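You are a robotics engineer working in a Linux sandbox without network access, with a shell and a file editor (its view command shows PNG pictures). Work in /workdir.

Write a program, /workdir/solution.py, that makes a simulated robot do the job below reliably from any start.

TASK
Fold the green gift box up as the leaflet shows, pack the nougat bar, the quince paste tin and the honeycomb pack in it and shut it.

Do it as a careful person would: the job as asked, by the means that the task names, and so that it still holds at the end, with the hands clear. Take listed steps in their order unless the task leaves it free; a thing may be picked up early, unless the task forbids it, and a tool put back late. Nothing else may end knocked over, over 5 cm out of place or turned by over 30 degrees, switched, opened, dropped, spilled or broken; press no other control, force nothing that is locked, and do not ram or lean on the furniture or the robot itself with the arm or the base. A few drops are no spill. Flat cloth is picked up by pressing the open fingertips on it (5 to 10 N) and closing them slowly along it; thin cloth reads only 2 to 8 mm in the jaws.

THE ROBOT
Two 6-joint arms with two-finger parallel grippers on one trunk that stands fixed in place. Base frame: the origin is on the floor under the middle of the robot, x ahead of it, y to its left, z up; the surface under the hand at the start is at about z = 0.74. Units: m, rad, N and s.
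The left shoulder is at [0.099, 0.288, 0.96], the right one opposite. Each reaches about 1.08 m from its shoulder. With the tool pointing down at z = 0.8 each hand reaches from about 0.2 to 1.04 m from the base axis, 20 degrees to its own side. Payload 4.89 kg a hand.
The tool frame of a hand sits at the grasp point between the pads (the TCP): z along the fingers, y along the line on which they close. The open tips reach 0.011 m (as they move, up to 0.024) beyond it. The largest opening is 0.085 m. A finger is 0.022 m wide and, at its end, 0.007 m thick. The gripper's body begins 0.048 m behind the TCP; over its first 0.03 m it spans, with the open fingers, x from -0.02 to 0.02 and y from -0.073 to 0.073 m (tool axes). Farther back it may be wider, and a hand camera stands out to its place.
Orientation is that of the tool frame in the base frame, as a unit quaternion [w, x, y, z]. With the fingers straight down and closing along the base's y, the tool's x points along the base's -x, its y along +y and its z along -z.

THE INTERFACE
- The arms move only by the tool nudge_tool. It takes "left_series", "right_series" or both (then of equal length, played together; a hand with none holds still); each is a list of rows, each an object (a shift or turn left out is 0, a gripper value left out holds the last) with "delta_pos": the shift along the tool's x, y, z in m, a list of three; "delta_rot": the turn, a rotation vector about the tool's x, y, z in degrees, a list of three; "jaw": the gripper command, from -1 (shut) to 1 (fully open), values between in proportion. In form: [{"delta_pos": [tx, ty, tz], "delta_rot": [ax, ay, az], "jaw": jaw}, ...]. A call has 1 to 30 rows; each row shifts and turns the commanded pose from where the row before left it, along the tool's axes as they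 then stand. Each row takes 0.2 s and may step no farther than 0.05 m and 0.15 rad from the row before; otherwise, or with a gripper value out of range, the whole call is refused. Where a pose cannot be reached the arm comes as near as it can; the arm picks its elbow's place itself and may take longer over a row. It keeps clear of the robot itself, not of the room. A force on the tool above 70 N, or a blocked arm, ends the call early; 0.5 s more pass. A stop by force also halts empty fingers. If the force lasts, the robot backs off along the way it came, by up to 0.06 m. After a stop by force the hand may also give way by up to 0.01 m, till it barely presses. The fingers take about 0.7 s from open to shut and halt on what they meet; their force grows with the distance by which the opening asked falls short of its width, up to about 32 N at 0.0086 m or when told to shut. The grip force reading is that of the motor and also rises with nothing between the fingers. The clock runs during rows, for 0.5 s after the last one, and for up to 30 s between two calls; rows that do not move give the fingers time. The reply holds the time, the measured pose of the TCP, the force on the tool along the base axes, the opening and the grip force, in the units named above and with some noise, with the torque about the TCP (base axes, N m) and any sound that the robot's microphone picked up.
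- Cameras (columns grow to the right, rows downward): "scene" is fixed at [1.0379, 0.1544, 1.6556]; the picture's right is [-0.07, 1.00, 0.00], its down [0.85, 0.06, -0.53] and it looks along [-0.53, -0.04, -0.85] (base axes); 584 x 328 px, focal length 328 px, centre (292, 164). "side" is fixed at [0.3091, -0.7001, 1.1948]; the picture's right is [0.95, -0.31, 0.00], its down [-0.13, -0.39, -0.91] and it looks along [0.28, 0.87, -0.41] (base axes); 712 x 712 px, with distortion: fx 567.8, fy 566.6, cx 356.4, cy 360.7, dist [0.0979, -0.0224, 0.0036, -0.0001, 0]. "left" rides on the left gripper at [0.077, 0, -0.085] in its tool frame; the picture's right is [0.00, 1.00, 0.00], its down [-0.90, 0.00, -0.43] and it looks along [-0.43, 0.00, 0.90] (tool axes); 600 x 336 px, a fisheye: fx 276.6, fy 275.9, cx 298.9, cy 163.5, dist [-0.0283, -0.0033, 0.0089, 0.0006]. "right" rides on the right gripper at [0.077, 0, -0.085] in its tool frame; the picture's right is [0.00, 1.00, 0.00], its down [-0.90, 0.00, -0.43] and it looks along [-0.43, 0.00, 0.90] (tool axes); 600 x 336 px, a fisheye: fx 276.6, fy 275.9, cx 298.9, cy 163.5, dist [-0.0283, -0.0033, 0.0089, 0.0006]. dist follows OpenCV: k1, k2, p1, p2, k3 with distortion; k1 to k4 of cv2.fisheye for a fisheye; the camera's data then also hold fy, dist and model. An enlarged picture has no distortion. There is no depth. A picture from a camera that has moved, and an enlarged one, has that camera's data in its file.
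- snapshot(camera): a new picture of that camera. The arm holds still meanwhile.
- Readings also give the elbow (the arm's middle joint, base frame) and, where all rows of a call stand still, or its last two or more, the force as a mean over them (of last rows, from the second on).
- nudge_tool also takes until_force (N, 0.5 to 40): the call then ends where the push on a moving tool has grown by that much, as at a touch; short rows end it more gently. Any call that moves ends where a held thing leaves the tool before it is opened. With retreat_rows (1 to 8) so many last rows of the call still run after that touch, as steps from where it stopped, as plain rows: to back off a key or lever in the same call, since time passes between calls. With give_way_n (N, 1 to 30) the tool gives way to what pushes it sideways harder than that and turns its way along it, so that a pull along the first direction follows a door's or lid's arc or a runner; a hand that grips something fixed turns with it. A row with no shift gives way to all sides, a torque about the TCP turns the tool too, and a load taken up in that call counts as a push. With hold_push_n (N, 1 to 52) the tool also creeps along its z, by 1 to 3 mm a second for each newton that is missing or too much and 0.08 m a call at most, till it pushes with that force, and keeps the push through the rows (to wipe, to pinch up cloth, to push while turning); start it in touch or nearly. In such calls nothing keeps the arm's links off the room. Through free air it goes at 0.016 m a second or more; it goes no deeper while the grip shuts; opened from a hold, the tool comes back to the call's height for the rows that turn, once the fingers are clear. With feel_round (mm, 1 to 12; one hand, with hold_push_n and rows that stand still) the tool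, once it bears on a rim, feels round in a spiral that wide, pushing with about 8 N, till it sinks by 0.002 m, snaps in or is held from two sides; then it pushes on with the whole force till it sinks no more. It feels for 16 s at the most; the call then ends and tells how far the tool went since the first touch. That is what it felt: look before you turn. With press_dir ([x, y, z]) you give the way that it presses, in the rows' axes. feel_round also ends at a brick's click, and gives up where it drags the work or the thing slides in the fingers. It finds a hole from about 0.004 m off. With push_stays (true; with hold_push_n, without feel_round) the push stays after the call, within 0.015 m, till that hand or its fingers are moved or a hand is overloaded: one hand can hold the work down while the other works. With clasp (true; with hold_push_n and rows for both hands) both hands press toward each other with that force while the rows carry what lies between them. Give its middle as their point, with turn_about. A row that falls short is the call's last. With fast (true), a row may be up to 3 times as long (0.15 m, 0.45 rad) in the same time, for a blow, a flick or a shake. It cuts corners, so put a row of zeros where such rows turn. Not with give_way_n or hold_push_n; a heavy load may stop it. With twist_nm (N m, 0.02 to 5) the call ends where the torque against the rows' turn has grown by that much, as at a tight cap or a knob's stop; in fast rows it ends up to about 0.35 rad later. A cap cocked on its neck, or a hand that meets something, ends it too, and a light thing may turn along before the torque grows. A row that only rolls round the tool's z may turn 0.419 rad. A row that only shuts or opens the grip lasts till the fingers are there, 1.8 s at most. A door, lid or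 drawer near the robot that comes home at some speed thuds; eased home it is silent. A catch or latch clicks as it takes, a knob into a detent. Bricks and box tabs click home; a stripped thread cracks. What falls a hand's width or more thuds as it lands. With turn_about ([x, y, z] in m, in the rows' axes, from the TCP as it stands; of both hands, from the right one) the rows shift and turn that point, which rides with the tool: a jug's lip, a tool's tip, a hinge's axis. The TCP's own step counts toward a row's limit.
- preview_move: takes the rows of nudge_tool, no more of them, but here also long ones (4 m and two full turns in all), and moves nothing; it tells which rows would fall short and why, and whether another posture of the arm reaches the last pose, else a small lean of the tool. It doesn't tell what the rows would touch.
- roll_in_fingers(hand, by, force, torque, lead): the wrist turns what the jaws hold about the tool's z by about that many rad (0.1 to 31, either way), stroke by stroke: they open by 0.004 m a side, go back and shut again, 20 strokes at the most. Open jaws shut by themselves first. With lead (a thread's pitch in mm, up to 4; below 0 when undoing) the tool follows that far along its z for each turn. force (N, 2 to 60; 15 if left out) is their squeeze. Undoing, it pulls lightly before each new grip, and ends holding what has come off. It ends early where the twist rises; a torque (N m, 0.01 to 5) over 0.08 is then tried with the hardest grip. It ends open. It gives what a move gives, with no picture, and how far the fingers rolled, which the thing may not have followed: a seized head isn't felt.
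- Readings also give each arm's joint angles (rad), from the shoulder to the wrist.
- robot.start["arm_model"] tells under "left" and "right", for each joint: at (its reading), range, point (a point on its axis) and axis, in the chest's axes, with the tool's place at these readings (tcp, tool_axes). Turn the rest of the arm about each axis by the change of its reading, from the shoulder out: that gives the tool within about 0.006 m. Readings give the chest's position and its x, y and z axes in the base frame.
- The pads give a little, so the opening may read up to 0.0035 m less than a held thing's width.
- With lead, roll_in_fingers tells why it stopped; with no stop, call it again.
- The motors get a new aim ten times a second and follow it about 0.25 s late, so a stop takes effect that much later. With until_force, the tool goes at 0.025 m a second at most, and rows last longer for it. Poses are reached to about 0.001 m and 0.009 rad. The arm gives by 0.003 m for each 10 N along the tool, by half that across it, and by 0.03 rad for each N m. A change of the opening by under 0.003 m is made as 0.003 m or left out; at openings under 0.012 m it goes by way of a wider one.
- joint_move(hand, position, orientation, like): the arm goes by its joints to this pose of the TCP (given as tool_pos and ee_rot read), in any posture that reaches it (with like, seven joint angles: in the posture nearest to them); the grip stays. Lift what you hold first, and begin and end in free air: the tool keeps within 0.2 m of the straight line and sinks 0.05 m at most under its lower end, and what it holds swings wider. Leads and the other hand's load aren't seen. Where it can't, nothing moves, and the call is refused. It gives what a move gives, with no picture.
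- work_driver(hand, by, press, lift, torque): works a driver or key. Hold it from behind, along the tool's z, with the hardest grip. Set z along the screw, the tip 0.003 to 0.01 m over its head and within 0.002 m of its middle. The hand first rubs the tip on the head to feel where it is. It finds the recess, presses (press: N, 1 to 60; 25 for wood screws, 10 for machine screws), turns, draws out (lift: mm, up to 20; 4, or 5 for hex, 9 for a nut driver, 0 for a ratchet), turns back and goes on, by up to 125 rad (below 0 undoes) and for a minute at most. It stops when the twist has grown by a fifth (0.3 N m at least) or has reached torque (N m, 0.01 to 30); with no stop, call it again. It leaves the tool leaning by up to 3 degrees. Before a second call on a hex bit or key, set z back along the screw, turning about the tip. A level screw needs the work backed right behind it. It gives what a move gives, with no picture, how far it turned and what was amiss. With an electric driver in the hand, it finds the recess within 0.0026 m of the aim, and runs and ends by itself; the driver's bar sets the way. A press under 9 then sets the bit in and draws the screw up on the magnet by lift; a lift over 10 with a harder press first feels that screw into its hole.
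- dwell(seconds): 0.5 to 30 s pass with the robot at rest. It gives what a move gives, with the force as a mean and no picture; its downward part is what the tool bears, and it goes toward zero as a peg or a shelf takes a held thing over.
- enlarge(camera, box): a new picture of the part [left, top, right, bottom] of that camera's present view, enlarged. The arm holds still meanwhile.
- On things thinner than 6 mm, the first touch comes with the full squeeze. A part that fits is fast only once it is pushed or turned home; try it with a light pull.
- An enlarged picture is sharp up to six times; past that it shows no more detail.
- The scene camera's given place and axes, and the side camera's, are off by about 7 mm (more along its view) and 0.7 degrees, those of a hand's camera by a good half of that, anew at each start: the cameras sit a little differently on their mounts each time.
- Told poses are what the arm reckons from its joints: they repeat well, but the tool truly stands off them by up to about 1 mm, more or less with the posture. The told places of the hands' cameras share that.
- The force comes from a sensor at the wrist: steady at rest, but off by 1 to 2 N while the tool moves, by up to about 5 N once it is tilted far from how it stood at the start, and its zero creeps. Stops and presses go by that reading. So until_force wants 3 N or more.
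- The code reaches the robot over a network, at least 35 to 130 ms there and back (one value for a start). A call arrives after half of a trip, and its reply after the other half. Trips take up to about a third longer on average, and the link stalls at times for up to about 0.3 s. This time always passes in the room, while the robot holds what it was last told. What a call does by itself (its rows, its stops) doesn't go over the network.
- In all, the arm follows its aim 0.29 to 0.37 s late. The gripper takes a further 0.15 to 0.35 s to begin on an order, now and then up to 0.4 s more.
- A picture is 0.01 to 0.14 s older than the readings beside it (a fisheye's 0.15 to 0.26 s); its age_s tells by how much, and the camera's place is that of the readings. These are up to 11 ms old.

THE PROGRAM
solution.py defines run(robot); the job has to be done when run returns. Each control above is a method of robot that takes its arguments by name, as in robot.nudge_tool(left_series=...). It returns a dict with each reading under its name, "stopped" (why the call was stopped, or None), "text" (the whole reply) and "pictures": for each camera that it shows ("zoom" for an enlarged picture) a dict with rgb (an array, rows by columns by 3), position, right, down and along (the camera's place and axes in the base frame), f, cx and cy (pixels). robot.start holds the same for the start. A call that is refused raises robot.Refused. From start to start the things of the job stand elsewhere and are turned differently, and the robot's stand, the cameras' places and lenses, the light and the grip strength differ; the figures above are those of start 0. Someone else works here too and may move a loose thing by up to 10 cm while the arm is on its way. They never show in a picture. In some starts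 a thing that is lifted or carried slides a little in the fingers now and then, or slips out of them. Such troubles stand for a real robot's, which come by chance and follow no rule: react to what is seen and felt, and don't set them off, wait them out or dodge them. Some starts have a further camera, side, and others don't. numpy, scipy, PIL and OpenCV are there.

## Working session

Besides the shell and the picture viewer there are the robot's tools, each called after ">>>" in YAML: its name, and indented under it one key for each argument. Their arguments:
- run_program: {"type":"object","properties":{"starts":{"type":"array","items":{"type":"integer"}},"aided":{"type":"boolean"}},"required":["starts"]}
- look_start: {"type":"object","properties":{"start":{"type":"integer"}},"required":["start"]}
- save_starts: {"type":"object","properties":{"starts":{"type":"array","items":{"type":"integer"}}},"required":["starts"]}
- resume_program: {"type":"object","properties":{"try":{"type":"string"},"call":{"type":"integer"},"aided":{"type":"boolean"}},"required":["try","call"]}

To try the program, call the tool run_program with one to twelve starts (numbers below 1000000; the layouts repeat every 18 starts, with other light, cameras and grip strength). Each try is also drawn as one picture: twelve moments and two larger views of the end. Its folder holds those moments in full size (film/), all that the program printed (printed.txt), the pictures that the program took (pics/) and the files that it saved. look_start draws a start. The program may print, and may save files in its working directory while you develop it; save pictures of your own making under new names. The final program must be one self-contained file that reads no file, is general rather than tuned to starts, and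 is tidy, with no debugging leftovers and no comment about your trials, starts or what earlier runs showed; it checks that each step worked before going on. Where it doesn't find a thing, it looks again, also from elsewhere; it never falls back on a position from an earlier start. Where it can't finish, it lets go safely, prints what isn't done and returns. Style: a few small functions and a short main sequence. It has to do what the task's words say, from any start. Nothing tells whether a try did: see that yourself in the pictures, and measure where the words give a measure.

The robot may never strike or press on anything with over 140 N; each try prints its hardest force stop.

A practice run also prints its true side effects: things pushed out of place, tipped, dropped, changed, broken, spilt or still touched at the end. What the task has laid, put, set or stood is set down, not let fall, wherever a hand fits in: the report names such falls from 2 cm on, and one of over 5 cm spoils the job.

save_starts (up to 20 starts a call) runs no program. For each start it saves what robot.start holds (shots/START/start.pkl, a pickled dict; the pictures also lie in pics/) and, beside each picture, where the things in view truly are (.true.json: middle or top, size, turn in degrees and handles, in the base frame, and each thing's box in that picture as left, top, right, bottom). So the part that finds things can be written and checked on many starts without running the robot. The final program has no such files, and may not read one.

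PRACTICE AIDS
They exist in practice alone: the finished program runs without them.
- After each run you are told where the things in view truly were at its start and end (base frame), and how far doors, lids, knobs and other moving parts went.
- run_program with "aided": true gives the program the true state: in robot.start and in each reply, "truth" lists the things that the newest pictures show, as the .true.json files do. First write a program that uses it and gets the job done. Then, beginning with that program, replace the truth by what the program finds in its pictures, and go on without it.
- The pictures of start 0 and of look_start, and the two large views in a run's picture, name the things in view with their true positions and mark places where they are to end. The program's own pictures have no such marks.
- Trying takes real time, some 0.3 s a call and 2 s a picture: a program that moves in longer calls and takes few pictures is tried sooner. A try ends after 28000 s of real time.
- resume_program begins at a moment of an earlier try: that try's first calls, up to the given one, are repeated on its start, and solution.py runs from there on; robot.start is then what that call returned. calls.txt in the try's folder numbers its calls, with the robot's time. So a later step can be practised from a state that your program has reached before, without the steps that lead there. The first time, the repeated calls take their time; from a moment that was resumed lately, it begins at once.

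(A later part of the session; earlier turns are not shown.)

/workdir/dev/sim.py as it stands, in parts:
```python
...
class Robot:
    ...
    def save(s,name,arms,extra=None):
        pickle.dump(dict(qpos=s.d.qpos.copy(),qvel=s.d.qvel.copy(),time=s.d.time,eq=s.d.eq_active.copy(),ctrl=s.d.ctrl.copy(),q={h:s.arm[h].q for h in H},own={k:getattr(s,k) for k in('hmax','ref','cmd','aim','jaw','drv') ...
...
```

```bash
cd /workdir; for s in 0 2 9 14 5 11; do echo "== $s"; grep -E "bite|felt|pass 1|upright \| BW|pinched [0-9]+\.[0-9] \| BW|foot|top |off \||SLID" runs/016_start$s/printed.txt | grep -v "tuck\|wall pinched" | sed -E 's/ (BW|FW|lid)=[0-9-]+//g; s/\[0\.([0-9]+), (-?[0-9.]+), 0\.74[0-9]\]/\1 \2/; s/stopped in.*//' | cut -c1-190; done
```

```text
== 0
[201s] bite 2.0 5.2 | LBE=87 LFE=-33 RBE=86 RFE=86 | 455 -0.008 3.0 0 L [-4.6  2.7 23.2] R [ 0.1 -5.  -0.2]
   . felt at [455.4  -7.1] 2.2 error [ 0.3 -1.1] -0.8 
[212s] pass 1 | LBE=87 RBE=90 RFE=90 RIW=72 ROW=90 RWT=16 | 455 -0.006 3.0 0 L [-4.1  5.1 23.2] R [-0.3 -0.2  1.6]
[219s] upright | LBE=87 LFE=-33 RBE=90 RFE=90 RIW=48 ROW=90 RWT=7 | 455 -0.006 3.0 0 L [-4.2  5.  23.1] R [ 0.8  0.5 -1.1]
[225s] pinched 11.6 | LBE=87 LFE=-33 RBE=90 RFE=90 RIW=126 ROW=90 RWT=48 | 455 -0.008 3.0 0 L [-3.9  1.3 22.1] R [2.6 2.1 2.1]
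[229s] foot | LBE=87 RBE=90 RFE=90 RIW=121 ROW=90 RWT=59 | 456 -0.008 2.0 0 L [-5.2  6.3 17.6] R [ 2.7 -2.  -0.4]
[233s] top 38 z 70.6 | LBE=87 RBE=90 RFE=90 RIW=92 ROW=90 RWT=89 | 456 -0.008 2.0 0 L [-3.3  5.1 16.3] R [-6.3  0.3 26. ] heard: click, click
[235s] off | LBE=87 RBE=90 RFE=90 RIW=91 ROW=90 RWT=88 | 456 -0.007 2.0 0 L [-1.  -0.8 -1.3] R [ 0.5  0.9 -1.5]
[246s] bite 0.0 6.7 | LWT=1 RBE=90 RFE=90 RIW=91 ROW=90 RWT=88 | 457 -0.007 2.0 0 L [-0.6  7.8  3.2] R [-5.6 -3.  20.5]
   . felt at [455.8  -8.5] 1.6 error [-1.2 -0.4] -0.4 
[257s] pass 1 | LBE=89 LIW=79 LOW=86 LWT=15 RBE=90 RFE=90 RIW=91 ROW=90 RWT=88 | 457 -0.008 2.0 0 L [-0.3  0.7  1.6] R [-3.2 -5.1 20.2]
[261s] upright | LFE=-33 LIW=39 LOW=42 LWT=1 RBE=90 RFE=90 RIW=91 ROW=90 RWT=88 | 457 -0.008 2.0 0 L [-0.2 -0.4 -0.7] R [-3.4 -5.3 20.5]
[271s] pinched 60.9 | LBE=88 LFE=-37 LIW=78 LOW=69 LWT=9 RFE=90 RIW=91 ROW=90 RWT=88 | 457 -0.008 2.0 0 L [ 1.2 10.  26.8] R [-2.5 -5.1 19.8]
[275s] foot | LBE=86 LFE=-34 LIW=88 LOW=55 LWT=9 RFE=90 RIW=91 | 462 -0.02 4.0 0 L [ 3.6 18.6 10.8] R [ -2.9 -18.2  11.6]
[278s] SLID | LBE=89 LFE=-50 LIW=11 LOW=82 LWT=-3 RFE=90 RIW=91 | 465 -0.016 5.0 0 L [ 2.3  7.7 15.4] R [-1.2 -7.   0.3] 
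[281s] top 38 z 69.9 | LBE=89 LFE=-62 LIW=-4 LOW=88 LWT=5 RFE=90 RIW=91 | 464 -0.014 5.0 0 L [-2.8  6.3 38. ] R [ -1.1 -18.2  10.1]
[284s] top 52 z 68.9 | LBE=90 LFE=-70 LIW=-6 LOW=90 LWT=5 RFE=90 RIW=91 | 463 -0.011 5.0 0 L [-10.3  10.4  49.8] R [ -0.5 -10.   10.7]
[285s] off | LBE=87 LFE=-37 LIW=3 LOW=55 LWT=2 RIW=91 ROW=90 RWT=88 | [0.457, 0.023, 0.77] 1.0 15 L [ 0.2  0.  -0.1] R [-1.4  2.6 -2.1]
== 2
[247s] bite 2.0 10.3 | LBE=87 LFE=86 RBE=87 RFE=87 | 503 -0.004 1.0 0 L [-4.1  3.8 20.8] R [  0.3 -10.3   2.4]
   . felt at [502.9  -3.2] 0.9 error [-0.1 -0.2] -0.1 
[259s] pass 1 | LBE=87 LFE=86 RBE=90 RFE=90 RIW=71 ROW=90 RWT=16 | 503 -0.003 1.0 0 L [-3.3  4.7 21. ] R [ 0.  -1.4  0.4]
[265s] upright | LBE=87 LFE=86 RBE=90 RFE=90 RIW=48 ROW=90 RWT=7 | 503 -0.003 1.0 0 L [-3.6  4.3 20.5] R [-0.9 -1.  -2.3]
[270s] SLID | LBE=87 LFE=86 RBE=90 RFE=90 RIW=134 ROW=90 RWT=27 | 504 -0.006 1.0 0 L [0.7 0.3 2.5] R [-0.6  1.1  0.2] 
[273s] pinched 13.6 | LBE=87 LFE=86 RBE=90 RFE=90 RIW=128 ROW=90 RWT=43 | 504 -0.006 1.0 0 L [-1.8  0.  21.2] R [0.6 2.7 3.6]
[278s] foot | LBE=87 LFE=86 RBE=90 RFE=90 RIW=121 ROW=90 RWT=58 | 504 -0.005 1.0 0 L [-4.7  5.5 13.9] R [ 0.7 -1.1  1.6]
[282s] top 38 z 73.2 | LBE=87 LFE=86 RBE=90 RFE=90 RIW=110 ROW=90 RWT=69 | 504 -0.005 1.0 0 L [-2.9  5.3 12.6] R [-11.1  -3.   31.7]
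[285s] top 52 z 72.9 | LBE=87 LFE=86 RBE=90 RFE=90 RIW=110 ROW=90 RWT=69 | 504 -0.005 1.0 0 L [-2.2  5.3 12.1] R [-15.   -4.9  41.7]
[287s] off | LBE=87 LFE=86 RFE=87 RIW=76 ROW=52 RWT=36 | 502 -0.046 4.0 0 L [-1.1  1.5 -0.9] R [-0.4  0.1 -2. ]
[300s] bite 2.0 7.5 | LBE=87 LFE=86 LWT=1 RBE=87 RFE=87 RIW=75 | 502 -0.045 4.0 0 L [-0.6  8.5  3.3] R [-3.1 -5.8 20. ]
   . felt at [501.5 -46.3] 3.7 error [-0.5 -0.3] -0.3 
    roll_side_wall(arms, felt, side)
== 9
[226s] bite 2.0 9.9 | LBE=84 LFE=87 RBE=86 RFE=88 | 501 -0.005 2.0 0 L [-1.8  4.4 19.5] R [ -0.5 -10.4   0.4]
   . felt at [500.   -3.7] 2.0 error [-1.  -0.6] -0.0 
[238s] pass 1 | LBE=84 LFE=87 RBE=90 RFE=90 RIW=69 ROW=90 RWT=19 | 501 -0.003 2.0 0 L [-3.   6.6 19.7] R [-0.6 -0.5  1.7]
[244s] upright | LBE=84 LFE=87 RBE=90 RFE=90 RIW=46 ROW=90 RWT=10 | 501 -0.003 2.0 0 L [-3.1  7.  20.6] R [-2.2 -1.5  0.1]
[250s] pinched 9.1 | LBE=84 LFE=87 RBE=90 RFE=90 RIW=124 ROW=90 RWT=55 | 502 -0.006 2.0 0 L [-1.2  1.1 18.9] R [ 1.4 -2.   3.5]
[255s] foot | LBE=84 LFE=87 RBE=90 RFE=90 RIW=121 ROW=90 RWT=58 | 501 -0.004 2.0 0 L [ 1.6  9.  11.8] R [ 0.5 -2.2  2.4]
[259s] top 38 z 71.7 | LBE=84 LFE=87 RBE=90 RFE=90 RIW=98 ROW=90 RWT=83 | 502 -0.005 2.0 0 L [ 3.   6.2 10.9] R [-10.3  -0.5  30. ] heard: click, click
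[261s] off | LBE=84 LFE=87 RBE=90 RFE=90 RIW=97 ROW=90 RWT=82 | 502 -0.005 2.0 0 L [ 2.3  1.  -1.3] R [-1.1 -0.1 -0.3]
[274s] bite 4.0 12.9 | RBE=90 RFE=90 RIW=97 ROW=90 RWT=82 | 502 -0.005 2.0 0 L [-0.3 13.2  3.2] R [-5.9 -5.1 20.8]
   . felt at [500.4  -5.5] 1.6 error [-1.5  1.5] -0.4 
[286s] pass 1 | LBE=90 LFE=90 LIW=72 LOW=90 LWT=16 RFE=90 RIW=97 ROW=90 RWT=82 | 503 -0.006 2.0 0 L [1.4 0.7 1.6] R [-5.  -5.8 20.9]
[292s] upright | LFE=90 LIW=48 LOW=90 LWT=7 RBE=90 RFE=90 RIW=97 ROW=90 RWT=82 | 503 -0.006 2.0 0 L [ 1.6  3.5 -0.8] R [-4.6 -5.8 20.3]
[299s] pinched 9.6 | LBE=90 LFE=90 LIW=125 LOW=90 LWT=53 RFE=90 RIW=97 ROW=90 RWT=82 | 503 -0.003 2.0 0 L [2.9 2.8 6. ] R [-3.9 -0.7 19.8]
[303s] foot | LBE=90 LFE=90 LIW=121 LOW=90 LWT=58 RFE=90 RIW=97 | 502 -0.004 2.0 0 L [0.5 2.2 5. ] R [-3.8 -5.2 12.4]
[308s] top 38 z 70.6 | LBE=90 LFE=90 LIW=97 LOW=90 LWT=83 RFE=90 RIW=97 | 502 -0.004 2.0 0 L [-5.5 -2.4 23.5] R [-2.8 -4.8 11.3] heard: click, click
[310s] off | LBE=90 LFE=90 LIW=96 LOW=90 LWT=83 RIW=97 RWT=82 | 502 -0.004 1.0 0 L [ 0.5  1.1 -0.9] R [-1.5 -0.2 -1.4]
[460s] SLID | LBE=90 LFE=90 LIW=98 LLW=89 LOW=90 LWT=81 RLW=89 RWT=82 TF=112 | 618 -0.001 0.0 0 L [1.7 0.2 2.8] R [0.8 0.6 3.2] 
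== 14
[179s] bite 2.0 5.4 | LBE=86 LFE=88 RBE=86 RFE=86 | 601 -0.004 2.0 0 L [-4.3  2.3 19.5] R [ 0.3 -5.6 -0.1]
   . felt at [601.   -3.4] 1.6 error [-0.1 -2.4] -0.4 
[191s] pass 1 | LBE=86 LFE=88 RBE=90 RFE=90 RIW=70 ROW=90 RWT=18 | 601 -0.001 2.0 0 L [-3.5  5.4 19.4] R [-0.2 -1.6  2.2]
[197s] upright | LBE=86 LFE=88 RBE=90 RFE=90 RIW=46 ROW=90 RWT=9 | 601 -0.001 2.0 0 L [-3.   5.2 18.8] R [ 0.7 -0.9  0.3]
[204s] pinched 10.0 | LBE=86 LFE=88 RBE=90 RFE=90 RIW=123 ROW=90 RWT=55 | 602 -0.006 2.0 0 L [-2.3 -1.1 18.2] R [ 0.9 -1.1  2.5]
[208s] foot | LBE=86 LFE=88 RBE=90 RFE=90 RIW=121 ROW=90 RWT=59 | 604 -0.004 2.0 0 L [-1.8  6.  16.1] R [ 0.5 -3.1  0.2]
[212s] top 38 z 71.3 | LBE=86 LFE=88 RBE=90 RFE=90 RIW=94 ROW=90 RWT=86 | 604 -0.005 2.0 0 L [ 0.5  4.6 15. ] R [-8.2 -0.6 24.9] heard: click, click
[214s] off | LBE=86 LFE=88 RBE=90 RFE=90 RIW=94 ROW=90 RWT=86 | 604 -0.005 2.0 0 L [3.5 0.6 1.1] R [ 0.  -0.4 -0.3]
[226s] bite 2.0 6.9 | RBE=90 RFE=90 RIW=94 ROW=90 RWT=86 | 604 -0.005 2.0 0 L [0.6 7.7 2.5] R [-4.9 -5.2 20.2]
   . felt at [603.9  -5.4] 1.4 error [-0.1  0.6] -0.6 
[237s] pass 1 | LBE=90 LFE=90 LIW=66 LOW=90 LWT=22 RFE=90 RIW=94 ROW=90 RWT=86 | 604 -0.006 2.0 0 L [1.5 1.6 3.6] R [-3.7 -5.4 19.9]
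[244s] upright | LFE=90 LIW=43 LOW=90 LWT=12 RBE=90 RFE=90 RIW=94 ROW=90 RWT=86 | 604 -0.006 2.0 0 L [2.5 1.3 1.9] R [-4.  -5.6 19.5]
[250s] pinched 11.6 | LBE=90 LFE=90 LIW=127 LOW=90 LWT=47 RFE=90 RIW=94 ROW=90 RWT=86 | 604 -0.003 1.0 0 L [ 0.5 -1.6  2.8] R [-2.6 -0.8 18.7]
[254s] foot | LBE=90 LFE=90 LIW=121 LOW=90 LWT=58 RIW=94 ROW=90 | 605 -0.005 1.0 0 L [ 0.  -0.2  1.5] R [-1.6 -4.  11.3]
[258s] top 38 z 72.5 | LBE=90 LFE=90 LIW=98 LOW=90 LWT=82 RIW=94 ROW=90 | 605 -0.005 1.0 0 L [-7.3 -0.1 25.9] R [ 0.  -3.9  9.8] heard: click, click
[260s] off | LBE=90 LFE=90 LIW=98 LOW=90 LWT=81 RIW=94 RWT=86 | 605 -0.005 1.0 0 L [ 0.2 -0.6  0.5] R [ 0.2  0.2 -1. ]
== 5
[247s] bite 2.0 10.7 | LBE=86 LFE=87 RBE=86 RFE=88 | 503 -0.005 0.0 0 L [-2.8  4.7 20.1] R [  0.1 -10.9   0.8]
   . felt at [501.5  -4.2] 0.7 error [-2.5 -0.2] 0.7 
[259s] pass 1 | LBE=86 LFE=87 RBE=90 RFE=90 RIW=71 ROW=90 RWT=17 | 504 -0.004 0.0 0 L [-2.8  5.4 20. ] R [ 1.2 -1.2  3.1]
[266s] upright | LBE=86 LFE=87 RBE=90 RFE=90 RIW=48 ROW=90 RWT=8 | 504 -0.004 0.0 0 L [-2.7  5.6 20. ] R [ 2.1 -0.3  1.8]
[273s] pinched 9.7 | LBE=86 LFE=87 RBE=90 RFE=90 RIW=124 ROW=90 RWT=55 | 504 -0.007 1.0 0 L [-3.1  1.3 19.2] R [3.5 1.4 2.3]
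[277s] foot | LBE=86 LFE=87 RBE=90 RFE=90 RIW=121 ROW=90 RWT=59 | 503 -0.005 1.0 0 L [-3.5  4.4 12.2] R [0.7 0.2 1.3]
[282s] top 38 z 71.4 | LBE=86 LFE=87 RBE=90 RFE=90 RIW=91 ROW=90 RWT=90 | 503 -0.006 1.0 0 L [-1.9  3.1 11.1] R [-7.   1.7 25.8] heard: click, click
[284s] off | LBE=86 LFE=87 RBE=90 RFE=90 RIW=90 ROW=90 RWT=90 | 503 -0.006 1.0 0 L [ 0.6  0.5 -0.6] R [1.1 0.9 0.3]
[296s] bite 2.0 6.1 | LWT=1 RBE=90 RFE=90 RIW=90 ROW=90 RWT=90 | 503 -0.006 1.0 0 L [ 1.5  5.4 -0.4] R [-4.8 -5.  22.4]
   . felt at [502.   -6.3] 0.6 error [-1.   1.7] -0.4 
[308s] pass 1 | LBE=90 LFE=90 LIW=71 LOW=90 LWT=16 RFE=90 RIW=90 ROW=90 RWT=90 | 504 -0.008 1.0 0 L [0.  1.  3.1] R [-3.2 -6.3 23. ]
[315s] upright | LFE=90 LIW=46 LOW=90 LWT=8 RBE=90 RFE=90 RIW=90 ROW=90 RWT=90 | 504 -0.008 1.0 0 L [-0.1  2.1  0.2] R [-3.3 -6.1 23. ]
[322s] pinched 10.8 | LBE=90 LFE=90 LIW=125 LOW=90 LWT=51 RFE=90 RIW=90 ROW=90 RWT=90 | 503 -0.004 0.0 0 L [ 1.2 -1.2  4. ] R [-4.  -1.1 22.5]
[326s] foot | LBE=90 LFE=90 LIW=121 LOW=90 LWT=58 RFE=90 RIW=90 | 505 -0.004 1.0 0 L [0.3 2.1 0.5] R [-0.9 -4.4 15.2]
[331s] top 38 z 72.2 | LBE=90 LFE=90 LIW=108 LOW=90 LWT=70 RFE=90 RIW=90 | 505 -0.004 1.0 0 L [-5.1 -1.5 26.2] R [ 0.2 -3.7 14.7]
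[334s] top 52 z 72.0 | LBE=90 LFE=90 LIW=108 LOW=90 LWT=70 RFE=90 RIW=90 | 505 -0.004 1.0 0 L [-10.4  -0.1  38.9] R [ 1.2 -3.3 14. ]
[336s] off | LIW=74 LWT=37 RBE=90 RFE=90 RIW=90 ROW=90 RWT=90 | 501 0.034 -3.0 0 L [-0.5  1.2 -0.3] R [0.8 0.6 1.1]
== 11
[219s] bite 2.0 9.3 | LBE=86 LFE=86 RBE=85 RFE=87 | 604 -0.004 0.0 0 L [-5.4  2.1 20.8] R [-0.2 -9.  -0.2]
   . felt at [603.3  -2.5] 0.1 error [-0.7 -0.5] 0.1 
[231s] pass 1 | LBE=86 LFE=86 RBE=90 RFE=90 RIW=70 ROW=90 RWT=17 | 604 -0.002 0.0 0 L [-4.2  3.3 21.2] R [-1.1 -1.4  1.9]
[238s] upright | LBE=86 LFE=86 RBE=90 RFE=90 RIW=49 ROW=90 RWT=8 | 604 -0.002 0.0 0 L [-3.9  3.2 20.5] R [-2.2 -0.6  1.2]
[244s] pinched 11.6 | LBE=86 LFE=86 RBE=90 RFE=90 RIW=124 ROW=90 RWT=50 | 604 -0.005 0.0 0 L [-3.7 -0.2 20.2] R [-1.4  3.9  0.6]
[249s] foot | LBE=86 LFE=86 RBE=90 RFE=90 RIW=120 ROW=90 RWT=59 | 605 -0.003 0.0 0 L [-3.   6.3 15.8] R [-0.6 -0.9  0.9]
[253s] top 38 z 70.9 | LBE=86 LFE=86 RBE=90 RFE=90 RIW=90 ROW=90 RWT=91 | 605 -0.004 0.0 0 L [-0.8  5.  14.9] R [-8.6  1.6 25.2] heard: click, click
[255s] off | LBE=86 LFE=86 RBE=90 RFE=90 RIW=89 ROW=90 RWT=90 | 605 -0.003 0.0 0 L [-0.4  0.   1.4] R [-0.8  1.5  0.3]
[268s] bite 2.0 5.7 | RBE=90 RFE=90 RIW=89 ROW=90 RWT=90 | 605 -0.003 0.0 0 L [2.1 5.6 0.4] R [-7.4 -3.9 20.6]
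   . felt at [605.7  -4.1] -0.1 error [-0.3  0.9] -0.1 
[280s] pass 1 | LBE=90 LFE=90 LIW=71 LOW=90 LWT=18 RFE=90 RIW=89 ROW=90 RWT=90 | 606 -0.005 0.0 0 L [0.4 0.8 3.6] R [-4.9 -3.6 19.3]
[287s] upright | LFE=90 LIW=47 LOW=90 LWT=9 RBE=90 RFE=90 RIW=89 ROW=90 RWT=90 | 606 -0.004 0.0 0 L [-0.1  1.1  1.8] R [-4.2 -4.3 19.3]
[292s] pinched 13.6 | LBE=90 LFE=90 LIW=129 LOW=90 LWT=42 RFE=90 RIW=89 ROW=90 RWT=90 | 605 -0.001 0.0 0 L [ 0.4 -3.7  2.1] R [-4.4  0.3 19.2]
[297s] foot | LBE=90 LFE=90 LIW=121 LOW=90 LWT=58 RIW=89 ROW=90 | 605 -0.003 0.0 0 L [-0.3  1.8  0.2] R [-4.9 -5.1 11.7]
[302s] top 38 z 71.2 | LBE=90 LFE=90 LIW=99 LOW=90 LWT=81 RIW=89 ROW=90 | 605 -0.003 0.0 0 L [-4.3 -4.7 22.1] R [-3.4 -3.4 10.4] heard: click, click
[304s] off | LBE=90 LFE=90 LIW=99 LOW=90 LWT=80 RIW=89 RWT=90 | 606 -0.002 0.0 0 L [0.  0.  0.3] R [-1.1  0.8 -0.5]
```

```bash
cd /workdir; ls runs/016_start13; head -3 runs/016_start13/calls.txt | cut -c1-300; for s in 13 9 5 6; do echo "== $s"; grep -n "stop" runs/016_start$s/calls.txt | cut -c1-250 | head; done; for s in 13 9 5 6 2; do echo == $s; grep -E "caged|slid |locate|edge " runs/016_start$s/printed.txt | head -12 | cut -c1-130; done; echo; grep -E "\] (ear|released|over|righted)|inspect" runs/016_start0/printed.txt | cut -c1-190 | head -20
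```

```text
calls.txt
film
film.png
pics
printed.txt
solution.py
1 1.7 s nudge_tool
2 2.7 s dwell
3 2.8 s snapshot
== 13
== 9
== 5
== 6
== 13
   . edge 554.0
   . locate at [743.7  37. ] -113.0 error [-0.3  0.6] 0.0 
[68s] caged |  | [0.743, 0.037, 0.741] 247.0 0 L [ 0.4  0.4 -0.1] R [ 1.  -0.9  2. ]
[70s] slid |  | [0.735, 0.006, 0.742] 269.0 0 L [-0.1  3.7  7.7] R [-1.1 -0.9  2.5]
   . locate at [734.6   7.5] -90.8 error [-0.5  0.6] 0.2 
[81s] caged |  | [0.734, 0.007, 0.742] 269.0 0 L [0.5 0.3 0.3] R [-0.8 -1.2  2.6]
   . locate at [649.6   0. ] -39.4 error [0.4 0.4] 0.6 
   . locate at [649.6  -0. ] -39.4 error [0.5 0.4] 0.6 
[100s] caged |  | [0.649, 0.0, 0.742] -40.0 0 L [-0.1  0.4  0.1] R [ 0.2 -0.3  0. ]
   . locate at [649.4  -1.3] -28.9 error [ 0.5 -0.1] 0.1 
   . locate at [649.7  -1.3] -28.8 error [0.8 0.1] 0.2 
[110s] caged | LFE=1 | [0.649, -0.001, 0.742] -29.0 0 L [0.3 0.4 0.2] R [ 1.2 -1.8  2.9]
== 9
   . edge 402.0
   . locate at [624.2 -90.4] 57.3 error [0.1 1. ] 0.3 
[56s] caged |  | [0.625, -0.091, 0.742] 57.0 0 L [-1.5  1.4  3.2] R [ 0.3 -0.8  0.1]
   . locate at [496.9   1.1] 43.1 error [-0.1  1.5] 0.1 
   . locate at [496.8   0.8] 43.0 error [-0.3  1.4] 0.0 
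[75s] caged |  | [0.498, 0.0, 0.742] 43.0 0 L [-1.1  2.4  4.3] R [-0.2 -0.3  0. ]
   . locate at [497.1   0.4] 35.8 error [0.1 1.7] -0.2 
   . locate at [497.    0.3] 35.8 error [-0.   1.6] -0.2 
[85s] caged |  | [0.498, 0.0, 0.742] 36.0 0 L [0.6 0.6 0.2] R [-0.2 -0.6 -0.1]
[87s] slid |  | [0.5, -0.001, 0.742] 1.0 0 L [-0.1  1.   0.1] R [ 1.7 -0.8  2.3]
   . locate at [499.5  -0.2] 0.9 error [-0.5  0.8] -0.1 
   . locate at [503.   -3.6] 1.4 error [1.  0.4] 0.4 
== 5
   . edge 403.0
   . locate at [570.6 -29. ] -53.6 error [-0.2 -0.3] 0.4 
[73s] caged |  | [0.571, -0.029, 0.741] -54.0 0 L [-0.4 -0.3 -0.6] R [-0.8 -1.7  3.5]
   . locate at [576.  -83.6] -44.2 error [113.9  -9.9] -2.2 FALLBACK
   . locate at [497.9   0.6] -42.0 error [-0.5  0.4] 0.0 
[85s] caged |  | [0.498, 0.0, 0.742] -42.0 0 L [-0.1  0.5 -0.4] R [ 0.  -1.9  3.3]
   . locate at [498.4  -1.3] -34.1 error [-0.9  0.3] -0.1 
   . locate at [498.4  -1.1] -34.0 error [-1.   0.4] -0.0 
[96s] caged |  | [0.499, -0.002, 0.742] -34.0 0 L [ 0.9 -0.4  0.1] R [-0.2 -0.7  0.4]
[98s] slid |  | [0.506, 0.0, 0.742] -2.0 0 L [1.6 1.  2.3] R [-3.1 -2.5  8.4]
   . locate at [506.6  -0.6] -2.0 error [-0.5  0.3] 0.0 
[105s] caged |  | [0.507, -0.001, 0.742] -2.0 0 L [-0.2 -0.1  0.3] R [ 0.7 -0.2  0.2]
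== 6
   . edge 554.0
   . locate at [727.5   5.2] -46.8 error [-0.5 -0.2] 0.2 
[74s] caged |  | [0.728, 0.005, 0.741] -47.0 0 L [ 0.1 -0.1 -0.4] R [ 0.1 -0.2  0. ]
[77s] slid |  | [0.664, 0.014, 0.742] -18.0 0 L [3.9 0.9 8.2] R [-2.9 -1.   8.2]
   . locate at [663.2  14.3] -16.8 error [0.1 0.4] 0.2 
   . locate at [663.3  14.5] -16.9 error [0.1 0.5] 0.1 
[95s] caged |  | [0.663, 0.014, 0.742] -17.0 0 L [0.2 0.4 0.2] R [ 0.9 -1.7  3. ]
[97s] slid |  | [0.652, 0.0, 0.742] 0.0 0 L [ 0.1  0.2 -0.3] R [-1.5 -1.8  3.4]
   . locate at [651.4   1. ] 0.1 error [-0.6 -0. ] 0.1 
== 2
   . edge 404.0
   . locate at [668.7 -47.8] -116.8 error [-1.4  0.1] 0.2 
[73s] caged |  | [0.668, -0.049, 0.741] 243.0 0 L [0.  0.4 0.5] R [ 0.1 -0.7  0.3]
[76s] slid |  | [0.595, 0.001, 0.742] -88.0 0 L [-0.4  2.1  4.4] R [ 0.  -0.9  1.2]
   . locate at [595.5   1.4] -87.9 error [-0.4  0.5] 0.1 
[87s] caged |  | [0.595, 0.001, 0.742] -88.0 0 L [ 0.9 -0.2 -0.2] R [-0.6 -0.6  0.5]
[91s] slid |  | [0.498, -0.012, 0.742] -8.0 0 L [2.5 0.4 3.2] R [-3.9 -2.2  9.9]
   . locate at [500.1 -12.3] -7.7 error [0.  0.7] 0.3 
   . locate at [500.1 -12.3] -7.7 error [-0.   0.7] 0.3 
[101s] caged |  | [0.5, -0.013, 0.742] -8.0 0 L [ 0.5  1.1 -0.9] R [ 0.2 -0.4  0.5]
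[102s] slid |  | [0.502, 0.0, 0.742] 0.0 0 L [2.  1.5 3.4] R [-0.3 -0.8  0.5]
   . locate at [502.5   0.5] -0.4 error [0.5 0.5] -0.4 

[89s] over | BW=24 FW=157 LFE=-64 RFE=-64 | [0.457, -0.006, 0.741] 3.0 0 L [-3.2  4.6 29.8] R [-3.4  3.4 10.7]
[91s] released | BW=24 FW=89 LFE=-33 RFE=-33 | [0.457, -0.006, 0.741] 3.0 0 L [-3.1  4.9 29.7] R [ 3.3 -0.9 -1.3]
   . inspect at [457.1  -7.4] 2.6 error [ 0.1 -1.4] -0.4 
[112s] over | BW=152 LBE=-42 LFE=-33 LWT=1 lid=1 RBE=-42 | [0.455, -0.008, 0.741] 3.0 0 L [-4.7  3.4 23.1] R [ 6.9 -1.4 18.6]
[118s] released | BW=86 FW=89 LBE=-18 LFE=-33 LWT=1 RBE=-18 | [0.454, -0.008, 0.742] 3.0 0 L [-5.2  2.8 23.9] R [-0.9  1.9 -1.1]
   . inspect at [454.3  -9.3] 2.2 error [ 0.3 -1.3] -0.8 
[134s] ear | BW=86 FW=89 LBE=-18 LFE=-33 LWT=1 lid=1 RBE=-18 RFE=-33 | [0.454, -0.008, 0.741] 3.0 0 L [-1.2 -0.7 -1.3] R [-3.  -5.3 19.9]
[137s] released | BW=86 FW=89 LBE=-18 LFE=-33 LWT=1 lid=1 RBE=-18 RFE=-33 | [0.454, -0.008, 0.741] 3.0 0 L [-1.2 -0.8 -1. ] R [-2.2 -5.2 19.2]
[146s] ear | BW=82 FW=89 LBE=152 LFE=-33 LWT=1 RBE=-18 RFE=-33 | [0.454, -0.008, 0.741] 3.0 0 L [-1.3  0.2 -0.8] R [-2.7 -5.  19.8]
[150s] released | BW=81 FW=89 LBE=87 LWT=1 lid=1 RBE=-18 RFE=-33 | [0.454, -0.008, 0.741] 3.0 0 L [-1.  -0.8 -0.9] R [-3.2 -4.8 20.3]
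   . inspect at [453.9  -9.1] 2.1 error [-0.1 -1.1] -0.9 
   . inspect at [455.3  -9.2] 2.2 error [ 0.2 -1.2] -0.8 
[170s] ear | BW=81 FW=86 LBE=87 LFE=-33 lid=1 RBE=-18 RFE=150 | [0.455, -0.008, 0.741] 3.0 0 L [-5.5  2.6 23.1] R [-1.2  2.  -0.6]
[173s] released | BW=81 FW=86 LBE=87 LFE=-33 lid=1 RBE=-18 RFE=86 | [0.455, -0.008, 0.741] 3.0 0 L [-5.4  2.6 23. ] R [-1.6  2.3 -1.5]
[182s] ear | BW=79 FW=86 LBE=87 LFE=-33 RBE=150 RFE=86 | [0.455, -0.008, 0.741] 3.0 0 L [-5.1  2.3 22.9] R [-1.5  1.8 -1.4]
[185s] released | BW=79 FW=86 LBE=87 LFE=-33 RBE=86 RFE=86 | [0.455, -0.008, 0.741] 3.0 0 L [-4.8  2.2 22.7] R [-1.2  1.9 -1.3]
[192s] righted | BW=87 FW=86 LBE=87 LFE=-33 LWT=1 lid=1 RBE=86 RFE=86 | [0.455, -0.008, 0.741] 3.0 0 L [-4.4  2.5 22.7] R [-0.8  2.  -1.4]
   . inspect at [455.4  -9. ] 2.2 error [ 0.4 -1. ] -0.8 
   . inspect at [455.8  -8.4] 1.6 error [-1.3 -1.3] -0.4 
```

```bash
cd /workdir; grep -n "OFF" runs/016_start*/printed.txt | cut -c1-120 | head -20; ls runs/016_start6/film runs/016_start6/pics | head -80 | tr '\n' ' '; sed -n 80,92p runs/016_start6/calls.txt; grep -E "held|\] over" runs/016_start*/printed.txt | grep -v "BW=15" | cut -c1-170
```

```text
runs/016_start0/printed.txt:35:[127s] OFF left[ 1.  58.7 17.8]t: 127.0
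runs/016_start0/printed.txt:74:[260s] OFF left[ -0.9 -61.1  59.1]t: 259.5
runs/016_start0/printed.txt:83:[261s] OFF left[-4.5 77.2 27.1]t: 261.0
runs/016_start0/printed.txt:98:[285s] OFF left[ 0.1 -1.9 -7.2]t: 285.2
runs/016_start0/printed.txt:109:[311s] OFF left[-7.1 -3.2 -0.6]t: 310.7
runs/016_start0/printed.txt:120:[314s] OFF left[ 451.5 -110.7  -68.3]t: 313.6
runs/016_start0/printed.txt:130:[314s] OFF right[456.6 -58.3 -38.8]t: 313.6
runs/016_start0/printed.txt:140:[316s] OFF left[ 289.7 -299.9  -57.7]t: 315.9
runs/016_start0/printed.txt:149:[316s] OFF right[297.2 131.7 -19.5]t: 315.9
runs/016_start0/printed.txt:158:[318s] OFF left[208.3 -79.1 -48.2]t: 318.1
runs/016_start0/printed.txt:168:[318s] OFF right[217.1 -88.2 -10.5]t: 318.1
runs/016_start0/printed.txt:178:[320s] OFF left[ 406.7 -358.4  -37.3]t: 320.2
runs/016_start0/printed.txt:187:[320s] OFF right[416.9 191.9  -4.6]t: 320.2
runs/016_start0/printed.txt:196:[322s] OFF left[ 164.5 -357.9  -25.5]t: 322.5
runs/016_start0/printed.txt:206:[322s] OFF right[177.2 192.    0.4]t: 322.5
runs/016_start13/printed.txt:24:[90s] OFF left[ 478.8 -136.4  -31.5]t: 89.6
runs/016_start13/printed.txt:34:[90s] OFF right[108.5 149.7   0.7]t: 89.6
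runs/016_start5/printed.txt:28:[88s] OFF left[ 5.7 -1.5 -1.8]t: 88.3
runs/016_start6/film: 00_0s.png 01_13s.png 02_24s.png 03_38s.png 04_51s.png 05_62s.png 06_67s.png 07_78s.png 08_86s.png 09_97s.png 10_111s.png 11_121s.png  runs/016_start6/pics: 000_left.json 000_left.png 000_right.json 000_right.png 000_scene.json 000_scene.png 000_side.json 000_side.png 003_left.json 003_left.png 004_right.json 004_right.png 006_scene.json 006_scene.png 009_left.json 009_left.png 010_right.json 010_right.png 014_left.json 014_left.png 015_right.json 015_right.png 019_right.json 019_right.png 022_right.json 022_right.png 036_left.json 036_left.png 049_left.json 049_left.png 063_left.json 063_left.png 064_right.json 064_right.png 073_left.json 073_left.png 074_right.json 074_right.png 078_left.json 078_left.png 079_right.json 079_right.png 080_scene.json 080_scene.png 083_left.json 083_left.png 084_right.json 084_right.png 088_left.json 088_left.png 089_right.json 089_right.png 097_left.json 097_left.png 098_right.json 098_right.png 80 99.5 s nudge_tool
81 100.6 s dwell
82 100.7 s snapshot
83 100.8 s snapshot
84 104.6 s nudge_tool
85 106.0 s nudge_tool
86 109.7 s nudge_tool
87 111.5 s nudge_tool
88 112.8 s nudge_tool
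89 114.6 s nudge_tool
90 116.1 s nudge_tool
91 117.4 s nudge_tool
92 121.0 s nudge_tool
runs/016_start0/printed.txt:[80s] held | BW=24 FW=1 | [0.454, -0.005, 0.741] 1.0 0 L [-7.4  8.3 31.7] R [ 2.9 -1.  -0.9]
runs/016_start0/printed.txt:[89s] over | BW=24 FW=157 LFE=-64 RFE=-64 | [0.457, -0.006, 0.741] 3.0 0 L [-3.2  4.6 29.8] R [-3.4  3.4 10.7]
runs/016_start0/printed.txt:[278s] SLID | BW=87 FW=88 LBE=89 LFE=-50 LIW=11 LOW=82 LWT=-3 lid=1 RFE=90 RIW=91 | [0.465, -0.016, 0.742] 5.0 0 L [ 2.3  7.7 15.4] R [-1.2 -7
runs/016_start11/printed.txt:[95s] held | BW=24 FW=1 | [0.603, 0.0, 0.741] -1.0 0 L [-5.2  6.4 25.1] R [0.  1.1 1. ]
runs/016_start11/printed.txt:[104s] over | BW=24 FW=156 LFE=-63 RFE=-63 | [0.607, -0.002, 0.741] 1.0 0 L [ 1.3  2.5 22.8] R [-5.2  1.  12.4]
runs/016_start14/printed.txt:[62s] held | BW=25 FW=1 | [0.599, 0.0, 0.741] 0.0 0 L [-5.7  7.2 26.4] R [ 0.6 -1.1  0.1]
runs/016_start14/printed.txt:[71s] over | BW=25 FW=155 LFE=-60 RFE=-60 | [0.604, -0.003, 0.741] 2.0 0 L [ 3.   2.6 22.9] R [-4.8  1.6 11.3]
runs/016_start2/printed.txt:[122s] held | BW=24 FW=1 | [0.502, -0.001, 0.741] 0.0 0 L [-5.8  6.  25.8] R [-0.1 -0.1 -0.2]
runs/016_start2/printed.txt:[131s] over | BW=24 FW=157 LFE=-63 RFE=-63 | [0.505, -0.002, 0.741] 1.0 0 L [-2.   4.3 24.9] R [-5.7  1.2 11.2]
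runs/016_start2/printed.txt:[270s] SLID | BW=87 FW=85 LBE=87 LFE=86 lid=1 RBE=90 RFE=90 RIW=134 ROW=90 RWT=27 | [0.504, -0.006, 0.741] 1.0 0 L [0.7 0.3 2.5] R [-0.6  1.1 
runs/016_start5/printed.txt:[126s] held | BW=24 FW=1 | [0.503, -0.002, 0.741] 0.0 0 L [-5.   5.6 25. ] R [ 2.1  0.7 -1.3]
runs/016_start5/printed.txt:[135s] over | BW=24 FW=156 LFE=-62 RFE=-62 | [0.505, -0.004, 0.741] 1.0 0 L [-1.   2.5 24.8] R [-3.7  1.9 11.4]
runs/016_start6/printed.txt:[116s] held | BW=24 FW=1 | [0.652, 0.0, 0.741] 0.0 0 L [-7.   6.4 24.2] R [-0.5  1.1  0.5]
runs/016_start9/printed.txt:[106s] held | BW=24 FW=1 | [0.5, -0.002, 0.741] 1.0 0 L [-5.8  9.8 27.1] R [-0.4 -0.1  1.2]
runs/016_start9/printed.txt:[115s] over | BW=24 FW=157 LFE=-64 RFE=-64 | [0.503, -0.003, 0.741] 2.0 0 L [ 0.5  6.6 25.6] R [-4.9  0.2 11.7]
runs/016_start9/printed.txt:[460s] SLID | FW=90 LBE=90 LFE=90 LIW=98 LLW=89 LOW=90 LWT=81 lid=71 RLW=89 RWT=82 TF=112 | [0.618, -0.001, 0.741] 0.0 0 L [1.7 0.2 2.8] R [0.
```

View /workdir/runs/016_start6/film.png

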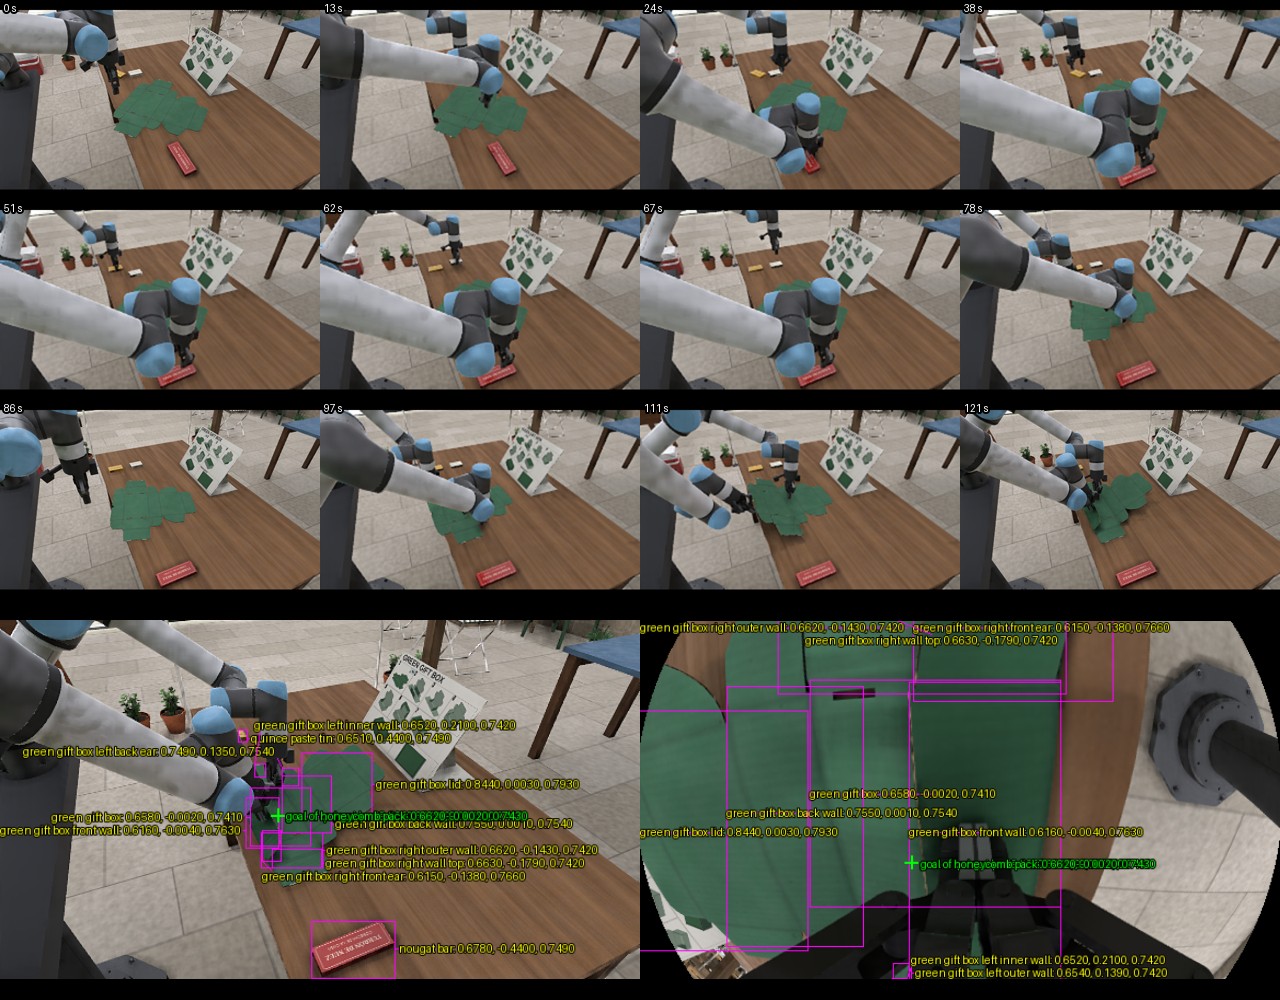

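```bash
cd /workdir; python3 - <<'E'
from PIL import Image
a=Image.open('runs/016_start6/film/11_121s.png'); print(a.size)
w,h=a.size
a.crop((int(w*.1),0,int(w*.65),int(h*.8))).resize((1000,int(1000*h*.8/(w*.55))),Image.LANCZOS).save('pics/z.png')
E
sed -n 35,44p runs/016_start0/printed.txt | cut -c1-420; sed -n 74,92p runs/016_start0/printed.txt | grep -E "OFF|joint|short" | cut -c1-420; sed -n 176,250p dev/sim.py | cut -c1-330
```

```text
(640, 400)
[127s] OFF left[ 1.  58.7 17.8]t: 127.0
left_tool_pos: [0.3341, 0.2089, 0.7883]
left_ee_rot: [0.005, -0.018, 0.948, -0.319]
left_force: [-0.5, -0.6, -0.9]
left_torque: [-0.04, -0.06, 0.04]
left_width: 0.0
left_gripper_force: 25.6
left_joint angles: [-0.269, 0.14, 0.0, 2.784, 2.749, 0.941, -0.288]
left_elbow: [0.1191, 0.4291, 1.38 | BW=86 FW=89 LFE=-33 LWT=1 lid=1 RBE=-18 RFE=-33 | [0.454, -0.008, 0.741] 3.0 0 L [-0.5 -0.6 -0.9] R [-3.1 -5.1 19.8] left hand out of reach, approached as far as the arm can: row 8 (row 8: the arm would meet the robot's body; short by 0
[134s] ear | BW=86 FW=89 LBE=-18 LFE=-33 LWT=1 lid=1 RBE=-18 RFE=-33 | [0.454, -0.008, 0.741] 3.0 0 L [-1.2 -0.7 -1.3] R [-3.  -5.3 19.9]
[260s] OFF left[ -0.9 -61.1  59.1]t: 259.5
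left_joint angles: [-0.204, 0.194, 0.0, 2.777, 3.271, 0.761, 0.091]
left_elbow: [0.1419, 0.4301, 1.37 | BW=88 FW=88 LFE=-33 LIW=40 LOW=45 LWT=2 RBE=90 RFE=90 RIW=91 ROW=90 RWT=88 | [0.457, -0.008, 0.741] 2.0 0 L [-0.4 -0.3 -1. ] R [-3.4 -5.8 20.7] left hand out of reach, approached as far as the arm can: row 7 (row 7: the arm would meet the robot's body; short by 0
[261s] OFF left[-4.5 77.2 27.1]t: 261.0
left_joint angles: [-0.208, 0.194, 0.0, 2.777, 3.264, 0.761, 0.086]
left_elbow: [0.1419, 0.4301, 1. | BW=88 FW=88 LFE=-33 LIW=39 LOW=42 LWT=1 RBE=90 RFE=90 RIW=91 ROW=90 RWT=88 | [0.457, -0.008, 0.741] 2.0 0 L [-0.2 -0.4 -0.7] R [-3.4 -5.3 20.5] left hand out of reach, approached as far as the arm can: row 1 (row 1: the arm would meet the robot's body; short by 0
    def contacts(s):
        d=s.d; f=np.zeros(6); acc={}
        for i,(a,b) in enumerate(d.contact.geom):
            A,B=s.gn[a],s.gn[b]
            if '_' not in A: A,B=B,A
            if '_' in A or 'leaflet' in(A,B) or (A in GOODS)!=(B in GOODS) and 'table' not in(A,B):
                mujoco.mj_contactForce(s.m,d,i,f)
                k=(A.replace('_p_','_').replace('_m_','_'),B); acc[k]=acc.get(k,0)+f[0]
        for k,v in acc.items():
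            if v>.05 and k[0][:5]!=k[1][:5] or v>.05 and '_' not in k[1]: s.touch[k]=max(s.touch.get(k,0),v)
    near={}; nearlim=.008
    def clearance(s):
        m,d=s.m,s.d; G=[i for i,n in enumerate(s.gn) if '_' in n and not n.endswith(('pad','bracket'))]; O=[i for i,n in enumerate(s.gn) if n!='floor']
        D=np.linalg.norm(d.geom_xpos[G][:,None]-d.geom_xpos[O][None],axis=2)-m.geom_rbound[G][:,None]-m.geom_rbound[O][None]
        for i,j in zip(*np.nonzero(D<.02)):
            A,B=s.gn[G[i]],s.gn[O[j]]
            if '_' in B and (A[:5]==B[:5] or A[0]=='r'): continue
            v=mujoco.mj_geomDistance(m,d,G[i],O[j],.02,None)
            if v!=0 and v<s.nearlim*(2 if '_' in B else 1): k=(A.replace('_p_','_').replace('_m_','_'),B); s.near={**s.near,k:min(s.near.get(k,1),v)}
    def check_arms(s):
        s.clearance()
        C={}
        for h in H:
            A=s.arm[h]; A.q,e=A.ik(*s.cmd[h]); C[h]=A.caps(A.q)
            if e>.002: s.warn['reach '+h]=(round(e,3),s.cmd[h][0].round(3).tolist(),A.q.round(2).tolist())
            if abs(np.sin(A.q[4]))<.25: s.warn['singular '+h]=A.q.round(2).tolist()
            for n,a,b,r in C[h][1:4]:
                for p in(a,b):
                    if p[2]-r<TZ+.02 and p[0]+r>s.lay['xe'] or p[2]-r<.82 and p[0]-r<.18: s.warn[f'low {h} {n}']=p.round(3).tolist()
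                    if p[0]+r>s.lay['xe']+.52+(p[2]-r-TZ)*.3 and p[2]-r<TZ+.28 and abs(p[1])-r<.25: s.warn[f'leaflet {h} {n}']=p.round(3).tolist()
            for n,a,b,r in C[h][3:]:
                for n2,a2,b2,r2 in C[h][:1+(n=='w3')]:
                    if segd(a,b,a2,b2)-r-r2<.01: s.warn[f'self {h} {n} {n2}']=A.q.round(2).tolist()
        for n,a,b,r in C['left']:
            for n2,a2,b2,r2 in C['right']:
                g=segd(a,b,a2,b2)-r-r2
                if g<.03: s.warn[f'arms {n}-{n2}']=min(round(g,3),s.warn.get(f'arms {n}-{n2}',1))
    def width(s,h):
        f=lambda k:s.d.body(f'{h}_{k}_follower').xpos+s.d.body(f'{h}_{k}_follower').xmat.reshape(3,3)@[0,-.0255,.032]
        return float((f('p')-f('m'))@s.d.body(h+'_tool').xmat.reshape(3,3)[:,1])
    def angles(s): return dict(zip(s.hn,np.degrees(s.d.qpos[s.hq])))
    def truth(s):
        T=[]
        for n in['box']+list(GOODS):
            b=s.d.body(n); R=b.xmat.reshape(3,3); yaw=np.degrees(np.arctan2(R[1,0],R[0,0]))
            T.append(dict(name='green gift box' if n=='box' else n,centre=b.xpos.round(4).tolist(),yaw=round(yaw-90*(n=='box'),1),tilt=round(np.degrees(np.arccos(min(1,R[2,2]))),1)))
        return T+[dict(name='green gift box '+n,now=a) for n,a in s.angles().items()]
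    def reply(s,stop=None):
        r=dict(t=round(s.d.time,2),stopped=stop,text=' '.join(s.sounds),pictures={},truth=s.truth()); s.sounds=[]; s.calls+=1
        for h in H:
            b=s.d.body(h+'_tool'); F=s.force(h)+s.noise*s.rng.normal(size=3)
            r.update({h+'_tool_pos':b.xpos.round(4).tolist(),h+'_ee_rot':b.xquat.round(4).tolist(),h+'_force':F.round(1).tolist(),h+'_mean force':F.round(2).tolist(),h+'_width':round(s.width(h),4),h+'_joint angles':np.insert(s.arm[h].q,2,0).tolist(),h+'_torque':[0,0,0],h+'_gripper_force':0})
        return r
    def nudge_tool(s,left_series=None,right_series=None,until_force=None,fast=False):
        ser={h:v for h,v in zip(H,(left_series,right_series)) if v}; n={len(v) for v in ser.values()}
        if len(n)!=1 or max(n)>30: raise Refused('rows')
        for v in ser.values():
            for r in v:
                dr=np.radians(r.get('delta_rot',[0,0,0])); k=3 if fast else 1
                if np.linalg.norm(r.get('delta_pos',[0]))>.05*k or np.linalg.norm(dr)>(.15*k if np.abs(dr[:2]).max()>1e-6 else .419) or abs(r.get('jaw',0))>1: raise Refused(f'row {r}')
        until=(until_force,{h:s.force(h) for h in H}) if until_force else None; stop=None
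        for i in range(max(n)):
            T=.2
            for h,v in ser.items():
                r=v[i]; p,R=s.cmd[h]; dp=np.array(r.get('delta_pos',[0,0,0.]),float); dr=np.radians(np.array(r.get('delta_rot',[0,0,0.]),float))
                s.cmd[h]=(p+R@dp,R@cv2.Rodrigues(dr)[0])
                if 'jaw' in r:
                    if not dp.any() and not dr.any() and r['jaw']!=s.jaw[h]: T=max(T,.25+s.lag*.01+abs(r['jaw']-s.jaw[h])*.35)
                    s.jaw[h]=r['jaw']
                if until: T=max(T,np.linalg.norm(dp)/.025)
            s.check_arms(); stop=s.advance(T,until)
            if stop: break
        s.advance(.5); return s.reply(stop)
    def save(s,name,arms,extra=None):
        pickle.dump(dict(qpos=s.d.qpos.copy(),qvel=s.d.qvel.copy(),time=s.d.time,eq=s.d.eq_active.copy(),ctrl=s.d.ctrl.copy(),q={h:s.arm[h].q for h in H},own={k:getattr(s,k) for k in('hmax','ref','cmd','aim','jaw','drv')},aim={h:tuple(p) for h,p in arms.aim.items()},extra=extra),open(f'/tmp/{name}.pkl','wb'))
```

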